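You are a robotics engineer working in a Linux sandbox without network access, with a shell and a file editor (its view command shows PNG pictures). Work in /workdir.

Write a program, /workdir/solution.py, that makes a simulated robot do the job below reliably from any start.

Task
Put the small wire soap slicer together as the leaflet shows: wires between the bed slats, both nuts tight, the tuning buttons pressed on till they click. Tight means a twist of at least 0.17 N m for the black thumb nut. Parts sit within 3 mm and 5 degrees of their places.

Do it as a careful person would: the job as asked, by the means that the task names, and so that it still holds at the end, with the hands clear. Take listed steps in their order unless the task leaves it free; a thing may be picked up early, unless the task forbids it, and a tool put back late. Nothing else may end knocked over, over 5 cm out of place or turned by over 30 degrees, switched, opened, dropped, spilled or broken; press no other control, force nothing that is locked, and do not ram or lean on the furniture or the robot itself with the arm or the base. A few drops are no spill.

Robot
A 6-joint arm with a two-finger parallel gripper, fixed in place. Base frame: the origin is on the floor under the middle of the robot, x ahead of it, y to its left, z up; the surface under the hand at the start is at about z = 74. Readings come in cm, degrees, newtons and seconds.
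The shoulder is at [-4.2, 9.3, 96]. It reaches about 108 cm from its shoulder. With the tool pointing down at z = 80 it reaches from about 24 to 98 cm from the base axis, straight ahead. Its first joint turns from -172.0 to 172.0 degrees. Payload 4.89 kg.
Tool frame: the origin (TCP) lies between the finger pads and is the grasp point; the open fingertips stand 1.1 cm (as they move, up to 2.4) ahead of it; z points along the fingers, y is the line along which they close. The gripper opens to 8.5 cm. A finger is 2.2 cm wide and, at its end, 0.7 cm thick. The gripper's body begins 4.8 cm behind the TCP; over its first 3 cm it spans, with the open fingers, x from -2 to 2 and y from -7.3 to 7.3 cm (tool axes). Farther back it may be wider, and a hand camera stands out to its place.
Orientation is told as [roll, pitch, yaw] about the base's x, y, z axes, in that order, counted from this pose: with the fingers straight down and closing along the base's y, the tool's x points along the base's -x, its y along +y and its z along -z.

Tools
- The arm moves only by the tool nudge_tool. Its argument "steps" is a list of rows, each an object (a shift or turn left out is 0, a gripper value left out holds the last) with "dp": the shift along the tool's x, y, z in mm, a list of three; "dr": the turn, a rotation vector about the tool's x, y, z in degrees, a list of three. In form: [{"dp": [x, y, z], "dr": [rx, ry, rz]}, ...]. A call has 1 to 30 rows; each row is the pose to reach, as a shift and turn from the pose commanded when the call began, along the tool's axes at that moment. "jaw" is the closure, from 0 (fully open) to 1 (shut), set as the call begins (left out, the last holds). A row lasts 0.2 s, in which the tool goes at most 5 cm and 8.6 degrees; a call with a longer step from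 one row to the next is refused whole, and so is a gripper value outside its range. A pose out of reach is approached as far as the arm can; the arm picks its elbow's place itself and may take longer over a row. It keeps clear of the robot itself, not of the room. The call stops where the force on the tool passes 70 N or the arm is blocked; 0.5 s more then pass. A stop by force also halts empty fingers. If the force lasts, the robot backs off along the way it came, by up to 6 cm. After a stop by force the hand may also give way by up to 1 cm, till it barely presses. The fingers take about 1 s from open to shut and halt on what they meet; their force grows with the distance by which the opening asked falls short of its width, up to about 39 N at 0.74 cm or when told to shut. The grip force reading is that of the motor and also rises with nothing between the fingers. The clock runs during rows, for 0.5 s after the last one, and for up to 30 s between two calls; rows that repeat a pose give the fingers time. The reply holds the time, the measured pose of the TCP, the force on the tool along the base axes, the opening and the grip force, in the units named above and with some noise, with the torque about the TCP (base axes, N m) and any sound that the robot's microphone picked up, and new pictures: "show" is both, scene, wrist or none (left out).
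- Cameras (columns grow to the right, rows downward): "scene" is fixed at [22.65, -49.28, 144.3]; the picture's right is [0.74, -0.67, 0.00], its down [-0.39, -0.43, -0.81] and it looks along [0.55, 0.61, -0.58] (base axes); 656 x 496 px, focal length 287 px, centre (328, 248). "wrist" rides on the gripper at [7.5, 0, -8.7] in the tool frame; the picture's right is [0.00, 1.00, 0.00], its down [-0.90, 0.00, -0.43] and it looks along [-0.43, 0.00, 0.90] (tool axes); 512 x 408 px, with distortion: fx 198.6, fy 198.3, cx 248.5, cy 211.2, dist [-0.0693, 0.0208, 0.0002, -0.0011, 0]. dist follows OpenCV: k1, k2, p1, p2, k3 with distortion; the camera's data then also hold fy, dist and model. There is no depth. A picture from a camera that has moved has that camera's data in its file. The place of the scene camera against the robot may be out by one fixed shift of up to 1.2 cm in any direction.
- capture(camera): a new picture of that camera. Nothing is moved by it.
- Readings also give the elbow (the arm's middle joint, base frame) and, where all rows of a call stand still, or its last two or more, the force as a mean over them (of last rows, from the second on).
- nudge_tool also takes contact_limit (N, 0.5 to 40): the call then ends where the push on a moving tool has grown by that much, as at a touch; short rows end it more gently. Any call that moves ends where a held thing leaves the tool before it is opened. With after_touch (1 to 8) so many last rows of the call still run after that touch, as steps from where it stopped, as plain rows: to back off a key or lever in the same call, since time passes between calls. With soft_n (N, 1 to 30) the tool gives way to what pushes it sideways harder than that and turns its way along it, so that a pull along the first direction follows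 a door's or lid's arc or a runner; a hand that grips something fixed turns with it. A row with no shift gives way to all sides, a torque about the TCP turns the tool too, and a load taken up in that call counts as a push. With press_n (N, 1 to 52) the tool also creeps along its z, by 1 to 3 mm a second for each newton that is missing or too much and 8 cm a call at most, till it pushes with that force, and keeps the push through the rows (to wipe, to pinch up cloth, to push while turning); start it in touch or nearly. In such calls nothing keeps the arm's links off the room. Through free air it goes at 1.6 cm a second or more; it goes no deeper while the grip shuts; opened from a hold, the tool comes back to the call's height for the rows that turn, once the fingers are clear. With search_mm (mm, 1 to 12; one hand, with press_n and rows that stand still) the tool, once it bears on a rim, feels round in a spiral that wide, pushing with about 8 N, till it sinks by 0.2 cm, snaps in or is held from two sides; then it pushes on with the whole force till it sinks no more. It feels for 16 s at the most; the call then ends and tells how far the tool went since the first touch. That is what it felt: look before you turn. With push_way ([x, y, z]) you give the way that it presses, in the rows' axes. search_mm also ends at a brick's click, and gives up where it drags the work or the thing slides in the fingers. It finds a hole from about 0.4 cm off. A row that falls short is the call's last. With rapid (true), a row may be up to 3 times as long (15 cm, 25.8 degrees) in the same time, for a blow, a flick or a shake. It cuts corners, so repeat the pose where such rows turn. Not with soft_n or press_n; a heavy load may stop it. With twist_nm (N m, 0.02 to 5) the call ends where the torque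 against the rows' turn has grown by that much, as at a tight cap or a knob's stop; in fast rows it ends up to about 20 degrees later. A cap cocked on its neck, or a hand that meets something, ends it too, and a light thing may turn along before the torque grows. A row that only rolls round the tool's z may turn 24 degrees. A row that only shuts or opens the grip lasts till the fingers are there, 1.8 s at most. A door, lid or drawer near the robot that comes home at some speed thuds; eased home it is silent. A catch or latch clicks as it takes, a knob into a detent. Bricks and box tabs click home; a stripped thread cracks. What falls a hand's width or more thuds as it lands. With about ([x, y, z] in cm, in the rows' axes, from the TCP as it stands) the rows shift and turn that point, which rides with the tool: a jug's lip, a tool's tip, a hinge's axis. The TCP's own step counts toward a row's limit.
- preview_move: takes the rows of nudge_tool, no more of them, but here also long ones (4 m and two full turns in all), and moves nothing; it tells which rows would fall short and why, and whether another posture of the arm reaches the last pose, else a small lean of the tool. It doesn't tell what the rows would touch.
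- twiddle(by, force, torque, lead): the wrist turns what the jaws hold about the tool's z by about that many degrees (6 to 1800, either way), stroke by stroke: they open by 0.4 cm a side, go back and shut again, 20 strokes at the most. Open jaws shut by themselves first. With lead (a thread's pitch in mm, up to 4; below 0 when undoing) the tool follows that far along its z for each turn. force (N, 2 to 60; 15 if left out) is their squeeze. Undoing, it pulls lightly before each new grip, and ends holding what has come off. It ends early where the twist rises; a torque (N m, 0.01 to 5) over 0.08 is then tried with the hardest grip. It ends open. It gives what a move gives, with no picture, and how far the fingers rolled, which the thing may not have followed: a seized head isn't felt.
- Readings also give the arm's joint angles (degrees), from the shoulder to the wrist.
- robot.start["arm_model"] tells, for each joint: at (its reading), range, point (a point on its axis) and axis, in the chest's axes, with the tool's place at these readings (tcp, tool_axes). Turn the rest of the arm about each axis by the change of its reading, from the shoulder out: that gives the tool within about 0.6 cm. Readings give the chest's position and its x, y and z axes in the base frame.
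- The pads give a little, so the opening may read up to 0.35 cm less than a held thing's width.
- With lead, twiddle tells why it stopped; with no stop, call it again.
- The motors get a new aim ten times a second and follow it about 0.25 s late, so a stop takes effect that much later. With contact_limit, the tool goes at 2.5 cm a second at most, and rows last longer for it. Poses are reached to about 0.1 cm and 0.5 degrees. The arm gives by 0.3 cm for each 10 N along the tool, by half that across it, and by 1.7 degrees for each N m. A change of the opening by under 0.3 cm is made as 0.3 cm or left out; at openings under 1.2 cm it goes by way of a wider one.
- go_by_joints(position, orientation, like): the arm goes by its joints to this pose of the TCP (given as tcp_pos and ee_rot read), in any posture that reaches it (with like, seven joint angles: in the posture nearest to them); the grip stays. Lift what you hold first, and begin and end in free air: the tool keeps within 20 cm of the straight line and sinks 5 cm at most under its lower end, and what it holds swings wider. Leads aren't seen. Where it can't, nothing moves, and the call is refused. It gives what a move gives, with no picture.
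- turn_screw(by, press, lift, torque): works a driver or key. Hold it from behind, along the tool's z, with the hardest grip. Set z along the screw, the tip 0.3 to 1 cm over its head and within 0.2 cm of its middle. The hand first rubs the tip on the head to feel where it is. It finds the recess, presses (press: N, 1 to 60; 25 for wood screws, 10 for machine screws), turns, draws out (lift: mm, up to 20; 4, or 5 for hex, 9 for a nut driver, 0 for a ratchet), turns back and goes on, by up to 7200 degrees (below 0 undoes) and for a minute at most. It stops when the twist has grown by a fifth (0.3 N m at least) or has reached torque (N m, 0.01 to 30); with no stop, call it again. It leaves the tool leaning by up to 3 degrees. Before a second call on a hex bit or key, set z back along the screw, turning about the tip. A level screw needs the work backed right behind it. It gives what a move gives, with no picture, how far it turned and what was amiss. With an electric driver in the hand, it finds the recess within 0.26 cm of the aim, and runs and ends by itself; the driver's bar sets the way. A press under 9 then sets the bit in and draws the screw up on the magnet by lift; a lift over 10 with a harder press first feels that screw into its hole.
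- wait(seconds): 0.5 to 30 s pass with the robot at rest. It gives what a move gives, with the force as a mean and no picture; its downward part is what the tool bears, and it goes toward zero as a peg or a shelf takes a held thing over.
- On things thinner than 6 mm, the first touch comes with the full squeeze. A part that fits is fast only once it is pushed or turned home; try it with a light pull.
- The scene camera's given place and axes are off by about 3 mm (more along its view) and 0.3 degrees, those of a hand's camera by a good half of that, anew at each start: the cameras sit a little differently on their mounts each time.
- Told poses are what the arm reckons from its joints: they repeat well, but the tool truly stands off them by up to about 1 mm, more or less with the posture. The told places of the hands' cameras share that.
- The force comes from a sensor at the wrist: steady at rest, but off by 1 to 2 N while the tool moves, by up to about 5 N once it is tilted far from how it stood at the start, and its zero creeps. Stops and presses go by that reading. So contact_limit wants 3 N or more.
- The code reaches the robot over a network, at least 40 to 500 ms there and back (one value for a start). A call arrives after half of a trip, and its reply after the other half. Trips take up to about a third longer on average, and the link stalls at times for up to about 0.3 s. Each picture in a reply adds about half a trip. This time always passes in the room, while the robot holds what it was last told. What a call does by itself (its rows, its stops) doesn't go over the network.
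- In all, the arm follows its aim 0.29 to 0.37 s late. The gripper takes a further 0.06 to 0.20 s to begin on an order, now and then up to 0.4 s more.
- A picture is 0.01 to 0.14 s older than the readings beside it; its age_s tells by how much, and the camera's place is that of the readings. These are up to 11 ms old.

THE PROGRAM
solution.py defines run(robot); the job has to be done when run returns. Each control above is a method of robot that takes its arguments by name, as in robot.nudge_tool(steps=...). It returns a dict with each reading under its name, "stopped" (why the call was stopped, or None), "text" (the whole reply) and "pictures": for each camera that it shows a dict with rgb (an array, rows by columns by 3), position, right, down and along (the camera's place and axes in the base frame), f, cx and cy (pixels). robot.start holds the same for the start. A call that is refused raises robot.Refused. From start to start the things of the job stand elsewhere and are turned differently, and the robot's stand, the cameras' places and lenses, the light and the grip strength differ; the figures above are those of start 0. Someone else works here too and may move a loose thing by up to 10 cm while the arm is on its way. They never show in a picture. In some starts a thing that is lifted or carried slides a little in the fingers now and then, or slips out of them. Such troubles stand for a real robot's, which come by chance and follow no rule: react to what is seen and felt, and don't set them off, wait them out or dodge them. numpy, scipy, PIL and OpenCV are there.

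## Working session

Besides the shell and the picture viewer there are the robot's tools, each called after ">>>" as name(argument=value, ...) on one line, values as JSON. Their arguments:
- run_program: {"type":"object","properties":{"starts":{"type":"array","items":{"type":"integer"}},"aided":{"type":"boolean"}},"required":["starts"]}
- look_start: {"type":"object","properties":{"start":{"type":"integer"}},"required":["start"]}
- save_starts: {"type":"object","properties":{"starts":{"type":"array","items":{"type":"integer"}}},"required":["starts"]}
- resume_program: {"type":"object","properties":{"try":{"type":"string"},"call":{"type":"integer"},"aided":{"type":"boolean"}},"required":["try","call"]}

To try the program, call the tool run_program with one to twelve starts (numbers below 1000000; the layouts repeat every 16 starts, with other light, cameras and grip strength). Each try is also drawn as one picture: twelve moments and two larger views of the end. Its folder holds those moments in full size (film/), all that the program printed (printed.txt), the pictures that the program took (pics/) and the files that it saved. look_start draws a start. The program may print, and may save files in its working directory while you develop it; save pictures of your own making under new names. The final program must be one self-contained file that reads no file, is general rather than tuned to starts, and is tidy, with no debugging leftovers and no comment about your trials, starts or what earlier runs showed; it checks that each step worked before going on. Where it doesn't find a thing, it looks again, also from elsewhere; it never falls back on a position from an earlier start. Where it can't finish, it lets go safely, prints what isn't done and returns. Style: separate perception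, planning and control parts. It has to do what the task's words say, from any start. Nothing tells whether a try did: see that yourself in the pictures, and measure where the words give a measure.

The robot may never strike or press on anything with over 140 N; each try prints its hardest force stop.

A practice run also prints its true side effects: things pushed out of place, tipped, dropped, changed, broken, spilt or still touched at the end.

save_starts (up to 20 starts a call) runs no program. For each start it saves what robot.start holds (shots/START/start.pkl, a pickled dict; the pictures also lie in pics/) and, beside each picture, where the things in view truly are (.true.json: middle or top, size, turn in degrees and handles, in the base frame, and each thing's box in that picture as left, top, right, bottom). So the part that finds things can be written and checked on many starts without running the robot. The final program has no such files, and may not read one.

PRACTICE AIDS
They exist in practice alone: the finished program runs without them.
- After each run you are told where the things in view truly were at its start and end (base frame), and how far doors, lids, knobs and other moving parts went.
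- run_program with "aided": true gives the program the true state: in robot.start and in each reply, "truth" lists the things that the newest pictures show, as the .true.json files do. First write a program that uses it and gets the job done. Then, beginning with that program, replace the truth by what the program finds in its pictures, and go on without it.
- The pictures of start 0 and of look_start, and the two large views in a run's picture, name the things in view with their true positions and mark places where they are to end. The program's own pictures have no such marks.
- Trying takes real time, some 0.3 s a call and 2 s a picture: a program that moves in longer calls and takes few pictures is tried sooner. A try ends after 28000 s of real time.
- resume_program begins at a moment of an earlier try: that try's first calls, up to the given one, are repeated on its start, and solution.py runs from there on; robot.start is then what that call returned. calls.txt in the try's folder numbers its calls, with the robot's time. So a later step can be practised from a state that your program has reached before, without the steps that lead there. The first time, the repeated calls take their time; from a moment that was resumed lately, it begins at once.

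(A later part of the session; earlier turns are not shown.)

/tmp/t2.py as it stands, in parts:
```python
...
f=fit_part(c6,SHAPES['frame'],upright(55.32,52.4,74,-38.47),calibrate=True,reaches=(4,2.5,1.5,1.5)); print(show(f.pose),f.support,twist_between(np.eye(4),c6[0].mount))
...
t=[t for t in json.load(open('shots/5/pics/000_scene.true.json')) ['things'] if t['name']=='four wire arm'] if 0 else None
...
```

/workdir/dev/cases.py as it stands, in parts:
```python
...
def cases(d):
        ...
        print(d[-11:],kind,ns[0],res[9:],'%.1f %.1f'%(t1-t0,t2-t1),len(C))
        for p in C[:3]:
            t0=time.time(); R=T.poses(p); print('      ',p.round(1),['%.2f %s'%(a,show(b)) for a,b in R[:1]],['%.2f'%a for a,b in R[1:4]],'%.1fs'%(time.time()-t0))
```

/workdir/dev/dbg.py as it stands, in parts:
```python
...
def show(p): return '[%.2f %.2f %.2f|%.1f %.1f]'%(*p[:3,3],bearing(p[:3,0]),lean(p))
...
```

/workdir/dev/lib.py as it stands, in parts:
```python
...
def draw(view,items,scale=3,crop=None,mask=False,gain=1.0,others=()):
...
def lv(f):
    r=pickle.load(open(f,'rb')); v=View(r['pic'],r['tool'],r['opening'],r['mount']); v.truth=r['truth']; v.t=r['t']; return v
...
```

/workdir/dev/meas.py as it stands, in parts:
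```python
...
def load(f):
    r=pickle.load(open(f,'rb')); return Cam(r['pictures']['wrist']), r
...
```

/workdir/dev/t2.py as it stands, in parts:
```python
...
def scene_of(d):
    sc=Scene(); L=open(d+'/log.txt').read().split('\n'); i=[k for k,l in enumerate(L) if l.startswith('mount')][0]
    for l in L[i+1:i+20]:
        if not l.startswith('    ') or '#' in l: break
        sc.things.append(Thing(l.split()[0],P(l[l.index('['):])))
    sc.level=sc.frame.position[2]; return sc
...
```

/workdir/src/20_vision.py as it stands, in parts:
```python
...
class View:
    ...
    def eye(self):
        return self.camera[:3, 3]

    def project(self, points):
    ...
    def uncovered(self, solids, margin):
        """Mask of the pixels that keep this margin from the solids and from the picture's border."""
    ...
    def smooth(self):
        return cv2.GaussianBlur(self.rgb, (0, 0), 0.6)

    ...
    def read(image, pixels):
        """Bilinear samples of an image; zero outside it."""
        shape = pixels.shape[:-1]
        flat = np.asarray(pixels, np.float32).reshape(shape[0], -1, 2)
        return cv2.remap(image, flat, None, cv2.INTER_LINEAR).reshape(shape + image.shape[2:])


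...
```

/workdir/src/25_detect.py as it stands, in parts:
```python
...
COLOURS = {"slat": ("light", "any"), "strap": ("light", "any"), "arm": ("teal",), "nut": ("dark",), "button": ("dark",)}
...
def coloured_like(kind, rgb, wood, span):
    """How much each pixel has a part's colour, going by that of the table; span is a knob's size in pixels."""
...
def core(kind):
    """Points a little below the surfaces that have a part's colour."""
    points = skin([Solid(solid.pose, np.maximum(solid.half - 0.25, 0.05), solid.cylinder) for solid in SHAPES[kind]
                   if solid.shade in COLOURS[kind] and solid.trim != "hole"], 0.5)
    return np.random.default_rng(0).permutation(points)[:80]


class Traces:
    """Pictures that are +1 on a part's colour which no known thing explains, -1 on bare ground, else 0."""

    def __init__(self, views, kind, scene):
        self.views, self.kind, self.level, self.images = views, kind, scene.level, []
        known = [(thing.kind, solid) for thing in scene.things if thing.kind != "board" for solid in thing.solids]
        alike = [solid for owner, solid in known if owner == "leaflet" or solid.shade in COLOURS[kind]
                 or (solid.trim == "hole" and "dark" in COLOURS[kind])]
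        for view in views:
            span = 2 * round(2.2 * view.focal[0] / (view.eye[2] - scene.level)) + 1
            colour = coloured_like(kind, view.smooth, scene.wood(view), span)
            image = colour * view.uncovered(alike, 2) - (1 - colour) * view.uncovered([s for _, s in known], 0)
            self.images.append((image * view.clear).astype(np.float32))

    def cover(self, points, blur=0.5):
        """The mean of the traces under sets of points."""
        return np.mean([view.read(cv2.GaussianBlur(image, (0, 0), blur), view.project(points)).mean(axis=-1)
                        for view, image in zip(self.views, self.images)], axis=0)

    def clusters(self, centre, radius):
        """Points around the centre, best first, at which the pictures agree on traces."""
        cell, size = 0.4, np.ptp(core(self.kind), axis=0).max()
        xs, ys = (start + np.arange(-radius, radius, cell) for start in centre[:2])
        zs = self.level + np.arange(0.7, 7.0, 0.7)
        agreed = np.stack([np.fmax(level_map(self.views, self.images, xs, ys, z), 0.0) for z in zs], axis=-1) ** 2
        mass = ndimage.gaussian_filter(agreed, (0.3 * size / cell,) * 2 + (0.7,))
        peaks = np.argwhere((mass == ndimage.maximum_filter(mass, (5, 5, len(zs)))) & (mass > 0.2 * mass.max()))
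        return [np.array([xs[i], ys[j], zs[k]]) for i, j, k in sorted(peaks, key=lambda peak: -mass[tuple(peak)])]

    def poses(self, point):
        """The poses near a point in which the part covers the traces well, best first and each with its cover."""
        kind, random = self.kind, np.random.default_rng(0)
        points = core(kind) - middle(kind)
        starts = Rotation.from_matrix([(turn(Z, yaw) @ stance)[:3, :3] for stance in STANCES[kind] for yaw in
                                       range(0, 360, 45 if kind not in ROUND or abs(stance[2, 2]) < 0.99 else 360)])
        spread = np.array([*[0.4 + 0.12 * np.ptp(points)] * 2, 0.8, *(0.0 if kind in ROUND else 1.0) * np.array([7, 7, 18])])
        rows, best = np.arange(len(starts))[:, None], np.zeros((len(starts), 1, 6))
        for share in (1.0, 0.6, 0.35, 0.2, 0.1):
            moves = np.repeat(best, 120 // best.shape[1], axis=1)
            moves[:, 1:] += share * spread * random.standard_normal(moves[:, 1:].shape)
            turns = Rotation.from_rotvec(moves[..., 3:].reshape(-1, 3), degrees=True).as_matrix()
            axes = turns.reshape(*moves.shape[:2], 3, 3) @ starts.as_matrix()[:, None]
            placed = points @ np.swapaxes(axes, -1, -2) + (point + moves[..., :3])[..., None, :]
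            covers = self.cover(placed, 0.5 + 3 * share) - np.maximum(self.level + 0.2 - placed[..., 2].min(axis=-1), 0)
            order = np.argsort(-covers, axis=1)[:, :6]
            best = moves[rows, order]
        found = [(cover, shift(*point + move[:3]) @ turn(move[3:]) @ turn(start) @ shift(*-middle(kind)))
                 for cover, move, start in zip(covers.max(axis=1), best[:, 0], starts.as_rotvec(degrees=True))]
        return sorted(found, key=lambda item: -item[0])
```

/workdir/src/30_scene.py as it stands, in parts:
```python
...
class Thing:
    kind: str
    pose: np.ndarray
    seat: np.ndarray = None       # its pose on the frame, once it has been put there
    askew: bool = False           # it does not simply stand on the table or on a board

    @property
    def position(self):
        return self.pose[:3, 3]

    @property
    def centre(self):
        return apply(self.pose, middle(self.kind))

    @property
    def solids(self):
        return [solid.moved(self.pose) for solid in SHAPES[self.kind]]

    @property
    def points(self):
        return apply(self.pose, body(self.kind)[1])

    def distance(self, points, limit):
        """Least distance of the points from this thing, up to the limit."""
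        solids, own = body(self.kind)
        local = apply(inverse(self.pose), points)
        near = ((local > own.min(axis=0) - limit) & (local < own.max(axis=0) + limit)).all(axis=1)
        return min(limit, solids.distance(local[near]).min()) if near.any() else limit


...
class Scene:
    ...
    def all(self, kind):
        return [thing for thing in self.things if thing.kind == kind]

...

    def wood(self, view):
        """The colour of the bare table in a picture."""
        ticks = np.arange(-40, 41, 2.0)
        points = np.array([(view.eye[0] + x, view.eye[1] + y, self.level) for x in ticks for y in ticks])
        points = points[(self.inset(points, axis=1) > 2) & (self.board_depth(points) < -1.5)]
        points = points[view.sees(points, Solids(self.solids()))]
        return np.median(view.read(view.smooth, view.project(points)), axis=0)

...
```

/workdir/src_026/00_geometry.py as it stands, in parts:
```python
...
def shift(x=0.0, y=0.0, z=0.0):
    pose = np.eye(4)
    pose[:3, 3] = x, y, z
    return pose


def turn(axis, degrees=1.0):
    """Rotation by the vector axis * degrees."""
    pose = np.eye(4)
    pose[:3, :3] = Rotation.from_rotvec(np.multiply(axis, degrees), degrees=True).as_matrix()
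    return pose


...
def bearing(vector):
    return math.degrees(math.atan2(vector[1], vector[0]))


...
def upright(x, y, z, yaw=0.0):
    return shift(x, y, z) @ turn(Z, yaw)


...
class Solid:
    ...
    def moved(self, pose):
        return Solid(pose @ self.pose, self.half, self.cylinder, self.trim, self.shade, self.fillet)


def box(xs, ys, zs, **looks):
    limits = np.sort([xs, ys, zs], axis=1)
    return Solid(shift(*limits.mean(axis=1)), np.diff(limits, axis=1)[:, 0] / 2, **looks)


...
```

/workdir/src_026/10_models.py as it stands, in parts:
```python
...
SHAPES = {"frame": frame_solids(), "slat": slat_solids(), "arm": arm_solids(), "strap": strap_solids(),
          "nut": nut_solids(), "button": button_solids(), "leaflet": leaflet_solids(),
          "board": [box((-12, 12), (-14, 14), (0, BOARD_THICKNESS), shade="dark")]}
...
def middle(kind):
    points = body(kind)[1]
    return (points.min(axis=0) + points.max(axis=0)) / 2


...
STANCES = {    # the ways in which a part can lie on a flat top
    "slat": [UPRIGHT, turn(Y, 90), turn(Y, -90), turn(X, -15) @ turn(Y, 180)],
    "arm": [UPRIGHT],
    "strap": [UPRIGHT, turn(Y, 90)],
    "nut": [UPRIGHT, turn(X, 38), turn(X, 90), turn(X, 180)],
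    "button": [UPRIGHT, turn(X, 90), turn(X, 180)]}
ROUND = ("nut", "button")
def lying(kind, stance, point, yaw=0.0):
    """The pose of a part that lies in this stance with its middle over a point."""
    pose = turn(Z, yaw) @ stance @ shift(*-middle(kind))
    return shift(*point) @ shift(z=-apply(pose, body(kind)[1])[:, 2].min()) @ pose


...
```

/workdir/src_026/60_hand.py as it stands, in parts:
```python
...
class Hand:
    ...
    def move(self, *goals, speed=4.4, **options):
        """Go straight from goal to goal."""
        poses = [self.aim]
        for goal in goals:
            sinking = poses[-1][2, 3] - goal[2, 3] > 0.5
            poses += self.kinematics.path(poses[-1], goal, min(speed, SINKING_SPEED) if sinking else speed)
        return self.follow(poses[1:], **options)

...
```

```bash
cd /workdir && python - <<'E'
p='src/25_detect.py'; s=open(p).read()
a=s.index('class Traces:')
s=s[:a]+'''class Traces:
    """Pictures that are +1 on a part's colour which no known thing explains, -1 on bare ground, else 0."""
    CELL = 0.4

    def __init__(self, views, kind, scene):
        self.views, self.kind, self.level, self.images = views, kind, scene.level, []
        known = [(thing.kind, solid) for thing in scene.things if thing.kind != "board" for solid in thing.solids]
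        alike = [solid for owner, solid in known if owner == "leaflet" or solid.shade in COLOURS[kind]
                 or (solid.trim == "hole" and "dark" in COLOURS[kind])]
        for view in views:
            span = 2 * round(2.2 * view.focal[0] / (view.eye[2] - scene.level)) + 1
            colour = coloured_like(kind, view.smooth, scene.wood(view), span)
            image = colour * view.uncovered(alike, 2) - (1 - colour) * view.uncovered([s for _, s in known], 0)
            self.images.append((image * view.clear * scene.table_mask(view)).astype(np.float32))

    def blurred(self, blur):
        """The pictures, blurred by so many cm at the table's distance."""
        return [cv2.GaussianBlur(image, (0, 0), 0.5 + blur * view.focal[0] / (view.eye[2] - self.level))
                for view, image in zip(self.views, self.images)]

    def cover(self, points, images=None):
        """The mean of the traces under sets of points, over the pictures that hold them."""
        total, count = 0.0, 0.0
        for view, image in zip(self.views, images or self.images):
            pixels = view.project(points)
            total, count = total + view.read(image, pixels), count + view.read(view.clear, pixels)
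        return total.mean(axis=-1) / np.maximum(count.mean(axis=-1), 2.0)

    def clusters(self, centre, radius):
        """Points around the centre, best first, at which the pictures agree on traces."""
        xs, ys = (start + np.arange(-radius, radius, self.CELL) for start in centre[:2])
        zs = self.level + np.arange(0.7, 7.8, 0.7)
        grid = np.stack(np.meshgrid(xs, ys, zs, indexing="ij"), axis=-1)
        agreed = np.maximum(self.cover(grid[..., None, :]), 0.0) ** 2
        mass = ndimage.gaussian_filter(agreed, (0.3 * np.ptp(core(self.kind)) / self.CELL,) * 2 + (0.7,))
        peaks = (mass == ndimage.maximum_filter(mass, (5, 5, len(zs)))) & (mass > 0.1 * mass.max())
        return grid[peaks][np.argsort(-mass[peaks])]

    def poses(self, point):
        """The poses near a point in which the part covers the traces, best first and each with its cover."""
        kind, random = self.kind, np.random.default_rng(0)
        points = core(kind) - middle(kind)
        starts = np.array([lying(kind, stance, (*point[:2], self.level), yaw) @ shift(*middle(kind))
                           for stance in STANCES[kind]
                           for yaw in range(0, 360, 45 if kind not in ROUND or abs(stance[2, 2]) < 0.99 else 360)])
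        starts[:, 2, 3] = np.maximum(starts[:, 2, 3], point[2])
        wander = 0.4 + 0.12 * np.ptp(points)
        spread = np.array([wander, wander, 0.8, *np.multiply((7, 7, 18), kind not in ROUND)])
        best = np.zeros((len(starts), 1, 6))
        for share in (1.0, 0.7, 0.5, 0.35, 0.2, 0.1, 0.05):
            moves = np.repeat(best, 120 // best.shape[1], axis=1)
            moves[:, 1:] += share * spread * random.standard_normal(moves[:, 1:].shape)
            turns = Rotation.from_rotvec(moves[..., 3:].reshape(-1, 3), degrees=True).as_matrix()
            axes = turns.reshape(*moves.shape[:2], 3, 3) @ starts[:, None, :3, :3]
            placed = points @ np.swapaxes(axes, -1, -2) + (starts[:, None, :3, 3] + moves[..., :3])[..., None, :]
            sunk = np.maximum(self.level + 0.2 - placed[..., 2].min(axis=-1), 0.0)
            covers = self.cover(placed, self.blurred(0.4 * share * wander)) - sunk
            best = np.take_along_axis(moves, np.argsort(-covers, axis=1)[:, :6, None], axis=1)
        found = [(cover, shift(*start[:3, 3] + move[:3]) @ turn(move[3:]) @ shift(*-start[:3, 3]) @ start
                  @ shift(*-middle(kind))) for cover, move, start in zip(covers.max(axis=1), best[:, 0], starts)]
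        return sorted(found, key=lambda item: -item[0])


'''
open(p,'w').write(s)
p='src/30_scene.py'; s=open(p).read()
s=s.replace('''    def wood(self, view):''','''    def table_mask(self, view):
        """Mask of the pixels that look onto the table."""
        us, vs = (np.linspace(low + 0.7, high - 0.7, 200) for low, high in self.table_limits.T)
        points = np.array(np.meshgrid(us, vs)).reshape(2, -1).T @ self.table_axes + self.level * Z
        ...

    def wood(self, view):''') if 0 else s
s=s.replace('''    def wood(self, view):''','''    @property
    def top(self):
        """The table's top, as tiles."""
        us, vs = (np.linspace(low + 0.7, high - 0.7, 9) for low, high in self.table_limits.T)
        place = upright(0, 0, self.level, bearing(self.table_axes[0]))
        return [box(us[i:i + 2], vs[j:j + 2], (-0.1, 0)).moved(place) for i in range(8) for j in range(8)]

    def wood(self, view):''')
open(p,'w').write(s)
p='src/25_detect.py'; s=open(p).read()
s=s.replace("image * view.clear * scene.table_mask(view)","image * view.clear * (1 - view.uncovered(scene.top, 0))")
open(p,'w').write(s)
p='dev/cases.py'; s=open(p).read()
a=s.index("        for p in C[:3]:")
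s=s[:a]+'''        t0=time.time(); R=sorted([T.poses(p)[0]+(k,) for k,p in enumerate(C[:10 if kind in ROUND else 3])],key=lambda x:-x[0])
        print('      ',['%.2f #%d %s'%(a,k,show(b)) for a,b,k in R[:2]],'%.1fs'%(time.time()-t0))
        if len(sys.argv)>1 and sys.argv[1]==d[-2:]+'/%d'%ns[0]: cv2.imwrite('/tmp/v.png',np.vstack([np.hstack([np.clip(v.rgb[...,::-1]*1.2,0,255) for v in V]),np.hstack([np.dstack([i*127+128]*3) for i in T.images])]))
'''
open(p,'w').write(s)
E
python dev/cases.py 64/160 | sed 's/ | yaw//g; s/ lean//g'
```

```text
025_start52 slat 10 [56.32 47.63 74.70|-44.6 0.0] 0.2 0.1 2
       ['0.97 #0 [56.217 47.752 75.101 -45.26 8.46]', '0.42 #1 [33.268 60.106 77.038 -67.47 78.50]'] 0.8s
025_start61 nut 40 [68.27 25.04 74.70|0.0 0.0] 0.2 0.1 5
       ['0.82 #0 [69.491 23.737 75.058 -135.00 90.00]', '0.25 #1 [45.325 44.401 79.158 180.00 90.00]'] 0.7s
025_start61 button 59 [25.72 58.20 73.86|-0.1 0.0] 0.2 0.1 41
       ['0.44 #0 [25.770 58.183 73.974 0.00 0.00]', '0.26 #5 [39.668 47.938 78.071 -45.00 90.00]'] 0.5s
025_start61 button 67 [25.74 58.21 73.87|-0.1 0.0] 0.2 0.1 19
       ['0.57 #0 [26.333 58.665 74.776 -45.00 90.00]', '0.31 #6 [51.123 47.251 82.293 135.00 90.00]'] 0.5s
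025_start61 button 74 [25.73 58.21 73.86|-0.1 0.0] 0.2 0.1 16
       ['0.66 #0 [25.761 58.174 75.502 0.00 180.00]', '0.33 #3 [52.907 47.876 81.670 -45.00 90.00]'] 0.5s
026_start64 slat 10 [68.46 39.33 75.68|154.7 90.1] 0.2 0.1 2
       ['0.97 #0 [68.534 39.271 76.115 -6.93 91.80]', '0.22 #1 [41.054 39.793 78.147 77.97 33.68]'] 0.6s
026_start64 slat 33 [64.09 61.08 74.08|-134.7 18.5] 0.2 0.1 2
       ['0.99 #0 [54.992 61.682 75.549 118.19 88.25]', '0.16 #1 [23.238 65.626 79.067 78.82 32.40]'] 0.6s
026_start64 slat 39 [78.80 47.99 74.35|42.7 15.9] 0.2 0.1 1
       ['0.98 #0 [54.992 61.611 75.847 -3.88 83.84]'] 0.3s
026_start64 slat 47 [55.01 61.63 75.23|-126.6 90.7] 0.2 0.1 2
       ['0.72 #0 [54.568 61.957 75.573 -30.85 89.03]', '0.31 #1 [49.322 46.605 80.850 101.28 31.37]'] 0.7s
026_start64 slat 62 [14.95 75.42 73.85|-46.4 0.0] 0.2 0.1 1
       ['0.98 #0 [14.920 75.380 74.135 -46.26 2.15]'] 0.3s
026_start64 slat 69 [36.96 47.62 76.48|11.8 90.3] 0.2 0.1 2
       ['0.93 #0 [37.370 47.696 76.622 -26.40 87.21]', '0.10 #1 [18.230 52.887 77.541 179.96 78.80]'] 0.7s
026_start64 slat 87 [10.39 73.40 73.84|-179.0 0.0] 0.1 0.1 1
       ['0.99 #0 [10.403 73.383 73.982 -178.83 0.74]'] 0.3s
026_start64 arm 109 [45.86 55.82 77.32|-128.2 16.9] 0.1 0.1 1
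       ['0.48 #0 [46.297 56.201 75.799 -128.38 8.36]'] 0.1s
026_start64 strap 120 [62.18 25.32 74.66|120.5 0.0] 0.2 0.1 1
       ['0.92 #0 [62.077 25.388 75.083 -59.86 5.10]'] 0.2s
026_start64 nut 133 [63.26 21.60 74.68|-135.0 0.0] 0.2 0.1 11
       ['0.81 #0 [62.928 20.427 75.043 135.00 90.00]', '0.29 #6 [51.265 54.597 79.478 0.00 180.00]'] 1.3s
026_start64 nut 143 [59.69 22.42 74.66|-90.7 0.0] 0.2 0.1 26
       ['0.75 #0 [59.620 22.316 76.456 -135.00 90.00]', '0.74 #8 [58.952 23.524 75.858 0.00 90.00]'] 1.3s
026_start64 nut 150 [42.37 36.99 73.86|-0.2 0.0] 0.2 0.1 4
       ['0.94 #0 [43.024 37.728 75.070 -45.00 90.00]', '0.26 #1 [46.119 68.880 74.146 135.00 38.00]'] 0.5s
026_start64 button 160 [45.80 49.41 75.65|-108.8 68.6] 0.2 0.1 52
       ['0.40 #0 [56.439 52.569 77.723 180.00 90.00]', '0.36 #1 [59.361 51.577 77.183 180.00 90.00]'] 0.6s
026_start67 slat 13 [71.07 53.80 74.65|91.9 5.7] 0.2 0.1 1
       ['0.99 #0 [71.081 53.795 74.590 91.60 2.68]'] 0.3s
026_start67 slat 21 [74.54 69.40 74.61|-145.9 4.7] 0.2 0.1 4
       ['0.98 #0 [68.925 55.002 75.748 176.51 87.93]', '0.39 #1 [32.461 64.991 79.078 72.64 40.82]'] 0.9s
026_start67 slat 34 [60.65 90.59 74.31|-145.4 19.2] 0.2 0.1 5
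       ['0.97 #0 [68.852 55.021 76.252 93.31 81.05]', '0.21 #2 [62.102 64.220 76.147 -147.97 88.36]'] 0.9s
026_start67 slat 41 [72.73 46.53 75.02|-44.0 0.0] 0.1 0.1 5
       ['0.98 #1 [68.786 55.209 75.979 -86.42 100.97]', '0.98 #0 [72.676 46.613 75.397 -44.43 7.08]'] 0.8s
026_start75 slat 10 [79.98 54.00 74.04|43.3 5.0] 0.2 0.1 3
       ['0.91 #0 [74.960 35.787 75.348 -65.80 71.23]', '0.32 #1 [46.277 48.869 75.437 -102.84 87.77]'] 1.0s
026_start75 slat 18 [58.76 76.07 73.90|-134.6 20.2] 0.2 0.1 5
       ['0.78 #0 [75.059 35.743 75.330 -71.48 73.11]', '0.38 #1 [44.953 48.318 81.552 -80.46 135.87]'] 0.9s
026_start75 slat 47 [73.47 63.21 75.08|42.5 15.8] 0.2 0.1 3
       ['0.39 #0 [29.784 61.327 81.571 -67.21 141.73]', '0.25 #1 [27.083 70.654 77.807 -159.81 107.44]'] 1.0s
026_start78 slat 12 [67.28 59.96 73.87|-30.2 0.0] 0.1 0.1 3
       ['0.97 #0 [67.272 60.088 74.112 -31.29 6.13]', '0.57 #1 [36.621 71.853 77.895 126.40 99.22]'] 1.0s
026_start78 slat 22 [65.82 62.24 73.87|17.4 0.0] 0.1 0.1 3
       ['0.98 #0 [62.395 60.295 74.294 16.56 2.67]', '0.40 #1 [63.667 33.580 75.199 51.48 74.93]'] 1.0s
026_start78 arm 46 [36.69 91.90 74.68|-30.0 0.0] 0.1 0.1 2
       ['0.56 #0 [36.800 91.719 74.882 -28.24 0.72]', '0.33 #1 [29.042 97.764 76.000 126.72 6.33]'] 0.2s[ WARN:0@15.645] global loadsave.cpp:1063 imwrite_ Unsupported depth image for selected encoder is fallbacked to CV_8U.
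```

View /tmp/v.png

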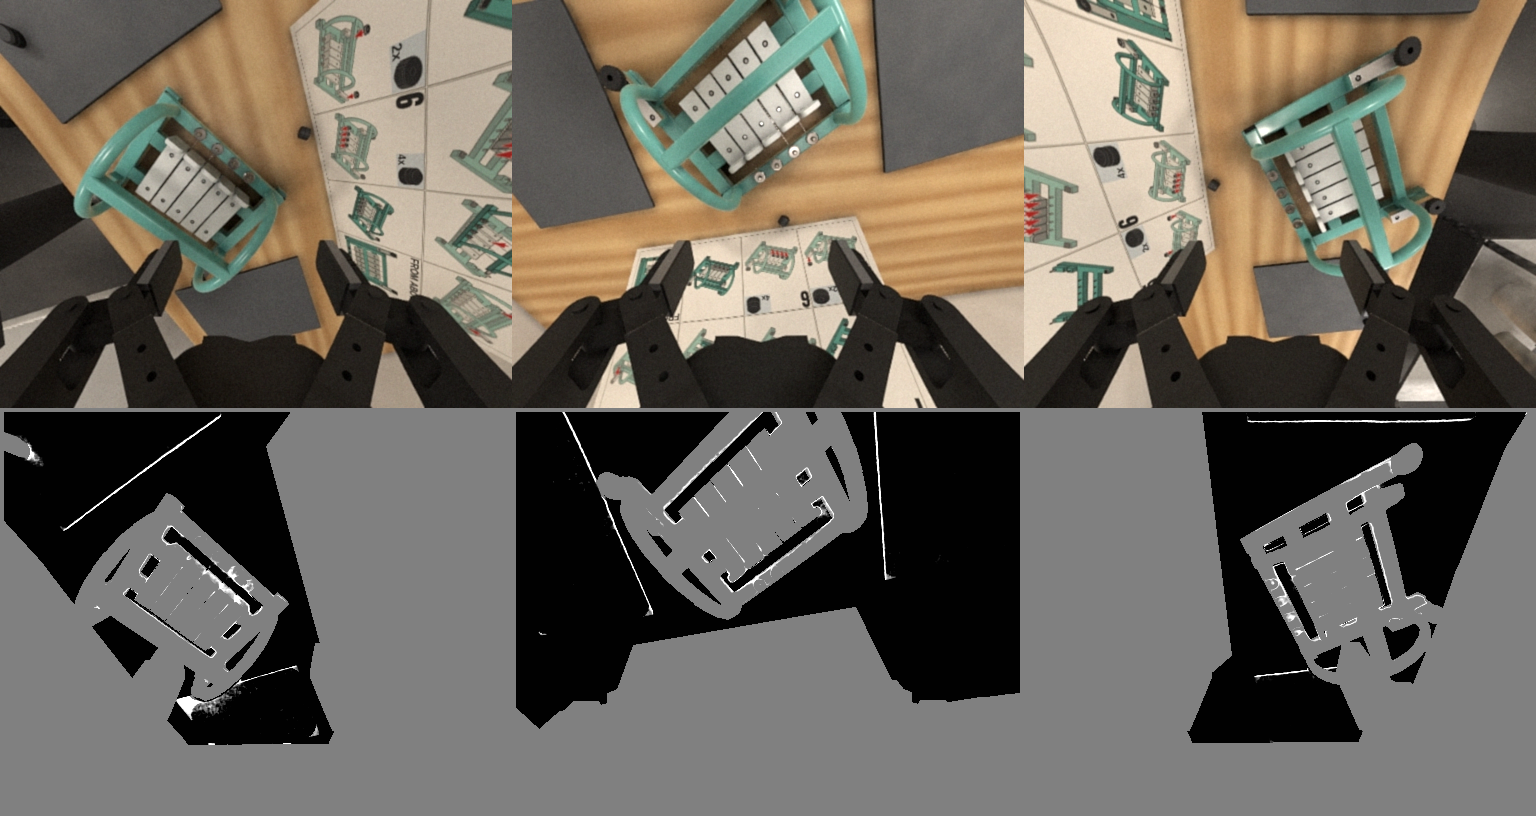

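```bash
cd /workdir && python - <<'E'
exec(open('/workdir/dev/t2.py').read().split("if __name__")[0])
for d in sorted(glob.glob('runs/02[356]*')):
    sc=scene_of(d); n=int(d[-2:])%16
    T=[t for t in json.load(open(sorted(glob.glob('shots/%d/pics/*scene*true.json'%n))[0]))['things'] if 'leaflet' in t['name']][0]
    print(d[-11:],[show(t.pose) for t in sc.all('leaflet')],T['centre'],T['size'],T['yaw'])
d='runs/026_start64'; sc=scene_of(d); l=sc.all('leaflet')[0]
cv2.imwrite('/tmp/v.png',np.hstack([draw(lv(d+'/v%03d.pkl'%k),[(SHAPES['leaflet'],l.pose)],1) for k in (3,6,161)]))
E
```

```text
Traceback (most recent call last):
  File "<stdin>", line 4, in <module>
IndexError: list index out of range
```

View /tmp/v.png

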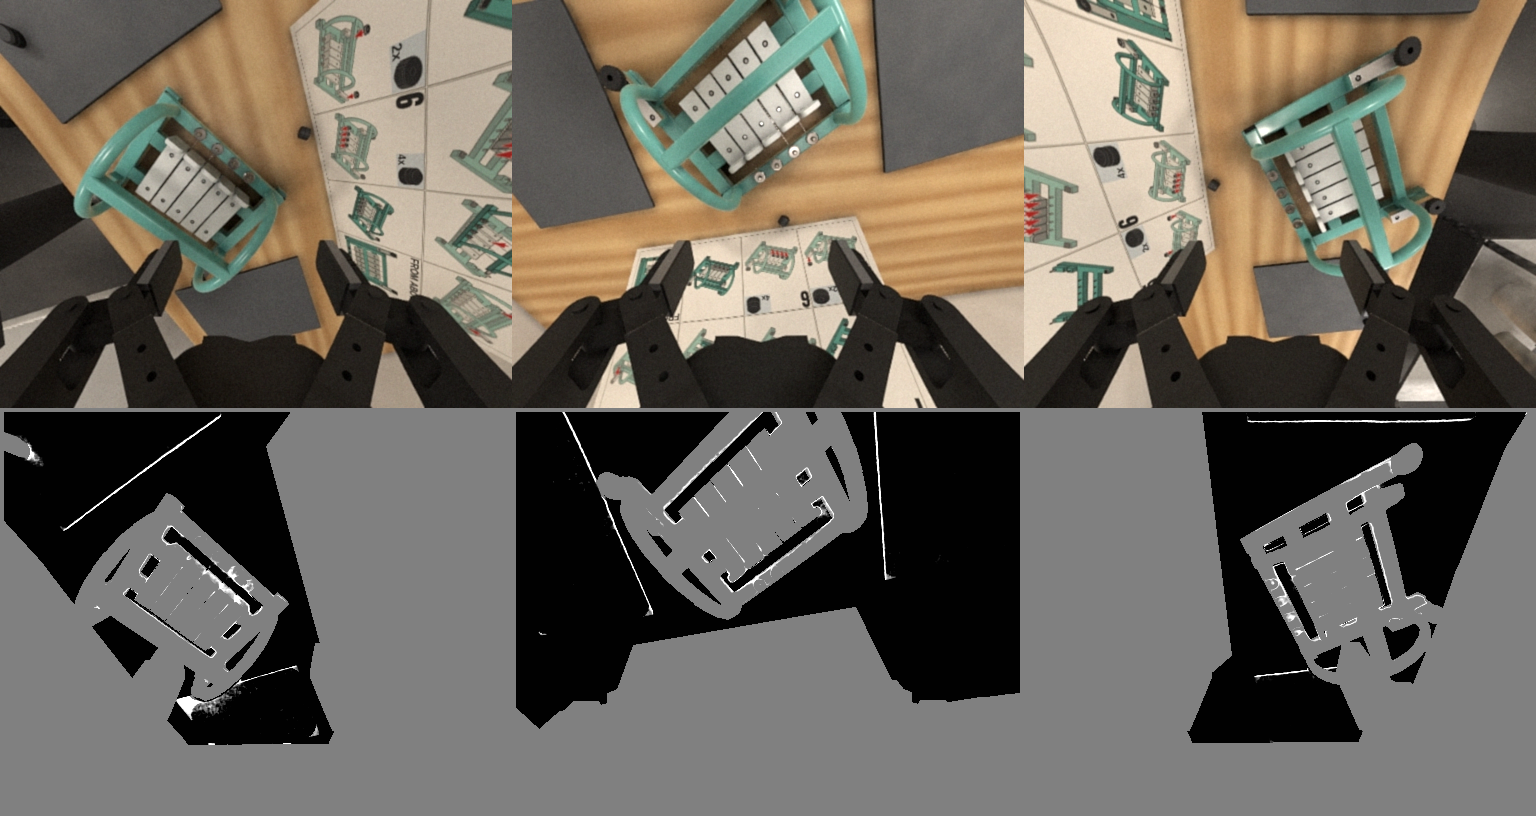

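```bash
cd /workdir && python - <<'E'
exec(open('/workdir/dev/t2.py').read().split("if __name__")[0])
for d in sorted(glob.glob('runs/02[356]*')):
    sc=scene_of(d); n=int(d[-2:])%16
    T=[t for f in glob.glob('shots/%d/pics/*true.json'%n) for t in json.load(open(f))['things'] if 'leaflet' in t['name']][:1]
    print(d[-11:],[show(t.pose) for t in sc.all('leaflet')],[(t['centre'],t['size'],t['yaw']) for t in T])
d='runs/026_start64'; sc=scene_of(d); l=sc.all('leaflet')[0]
cv2.imwrite('/tmp/v.png',np.hstack([draw(lv(d+'/v%03d.pkl'%k),[(SHAPES['leaflet'],l.pose)],1) for k in (3,6,161)]))
E
```

```text
023_start48 ['[76.000 61.370 74.150 | yaw -44.80 lean 0.00]'] []
023_start49 ['[85.240 76.710 73.940 | yaw -43.50 lean 0.00]'] []
023_start50 ['[82.210 72.530 74.450 | yaw -43.50 lean 0.00]'] []
023_start52 ['[63.040 81.610 73.910 | yaw -40.20 lean 0.00]'] []
023_start53 ['[77.260 69.740 73.860 | yaw -45.90 lean 0.00]'] []
023_start54 ['[79.400 67.990 73.890 | yaw -44.90 lean 0.00]'] []
023_start55 ['[68.130 79.720 73.930 | yaw -36.00 lean 0.00]'] []
023_start56 ['[78.490 84.280 73.760 | yaw -53.40 lean 0.00]'] []
023_start57 ['[67.760 73.340 73.750 | yaw -47.20 lean 0.00]'] []
023_start58 ['[68.690 81.310 73.580 | yaw -44.20 lean 0.00]'] []
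023_start60 ['[89.300 73.130 74.020 | yaw -34.40 lean 0.00]'] []
023_start61 ['[62.750 75.780 73.940 | yaw -42.80 lean 0.00]'] []
025_start52 ['[63.090 81.610 73.890 | yaw -40.20 lean 0.00]'] []
025_start56 ['[78.550 84.280 73.790 | yaw -53.40 lean 0.00]'] []
025_start57 ['[67.790 73.340 73.870 | yaw -47.20 lean 0.00]'] []
025_start61 ['[62.750 75.780 73.880 | yaw -42.80 lean 0.00]'] []
026_start64 ['[75.950 61.560 73.880 | yaw -44.70 lean 0.00]'] []
026_start67 ['[73.650 86.560 74.210 | yaw -56.00 lean 0.00]'] []
026_start75 ['[75.520 71.050 73.740 | yaw -46.00 lean 0.00]'] []
026_start78 ['[78.110 92.520 73.860 | yaw -34.10 lean 0.00]'] []
```

View /tmp/v.png

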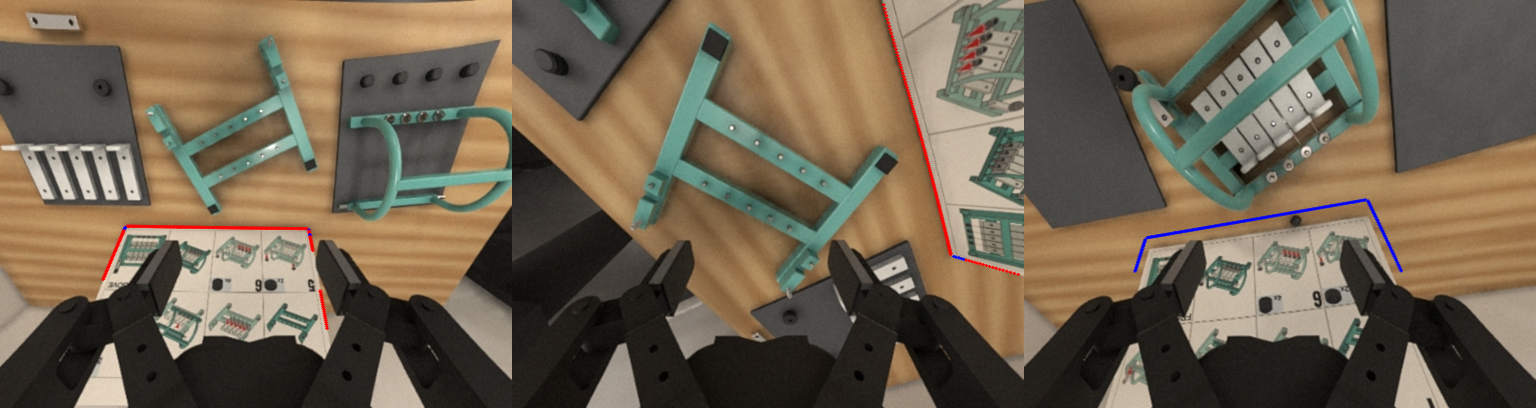

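```bash
cd /workdir && python - <<'E'
exec(open('/workdir/dev/cases.py').read().split("if __name__=='__main__':\n  for d in sorted(glob.glob('runs/02[56]")[0])
d='runs/025_start61'; rows=[]
for kind,c,ns,res,sc in cases(d):
    if ns[0] in(59,62,40):
        V=[lv('%s/v%03d.pkl'%(d,k)) for k in ns]; T=Traces(V,kind,sc); p=np.array([25.73,58.2,74.6] if kind=='button' else [68.27,25.04,75.4]); a=[]
        for v,im in zip(V,T.images):
            x,y=v.project(p).astype(int); f=lambda q: cv2.resize(cv2.getRectSubPix(q.astype(np.float32),(60,60),(float(x),float(y))),None,fx=4,fy=4,interpolation=0)
            a+=[np.clip(f(v.rgb)[...,::-1]*1.5,0,255),np.dstack([f(im)*127+128]*3)]
            print(ns,(v.smooth[y,x]/sc.wood(v)).round(2))
        rows.append(np.hstack(a))
cv2.imwrite('/tmp/v.png',np.vstack(rows).astype(np.uint8))
E
```

```text
[40, 41, 42] [0.07 0.09 0.12]
[40, 41, 42] [0.3  0.38 0.54]
[40, 41, 42] [0.42 0.52 0.74]
[59, 60, 61] [0.44 0.54 0.76]
[59, 60, 61] [0.44 0.53 0.73]
[59, 60, 61] [0.51 0.96 1.24]
[62, 63, 64] [0.24 0.3  0.41]
[62, 63, 64] [0.24 0.3  0.43]
[62, 63, 64] [0.35 0.43 0.57]
```

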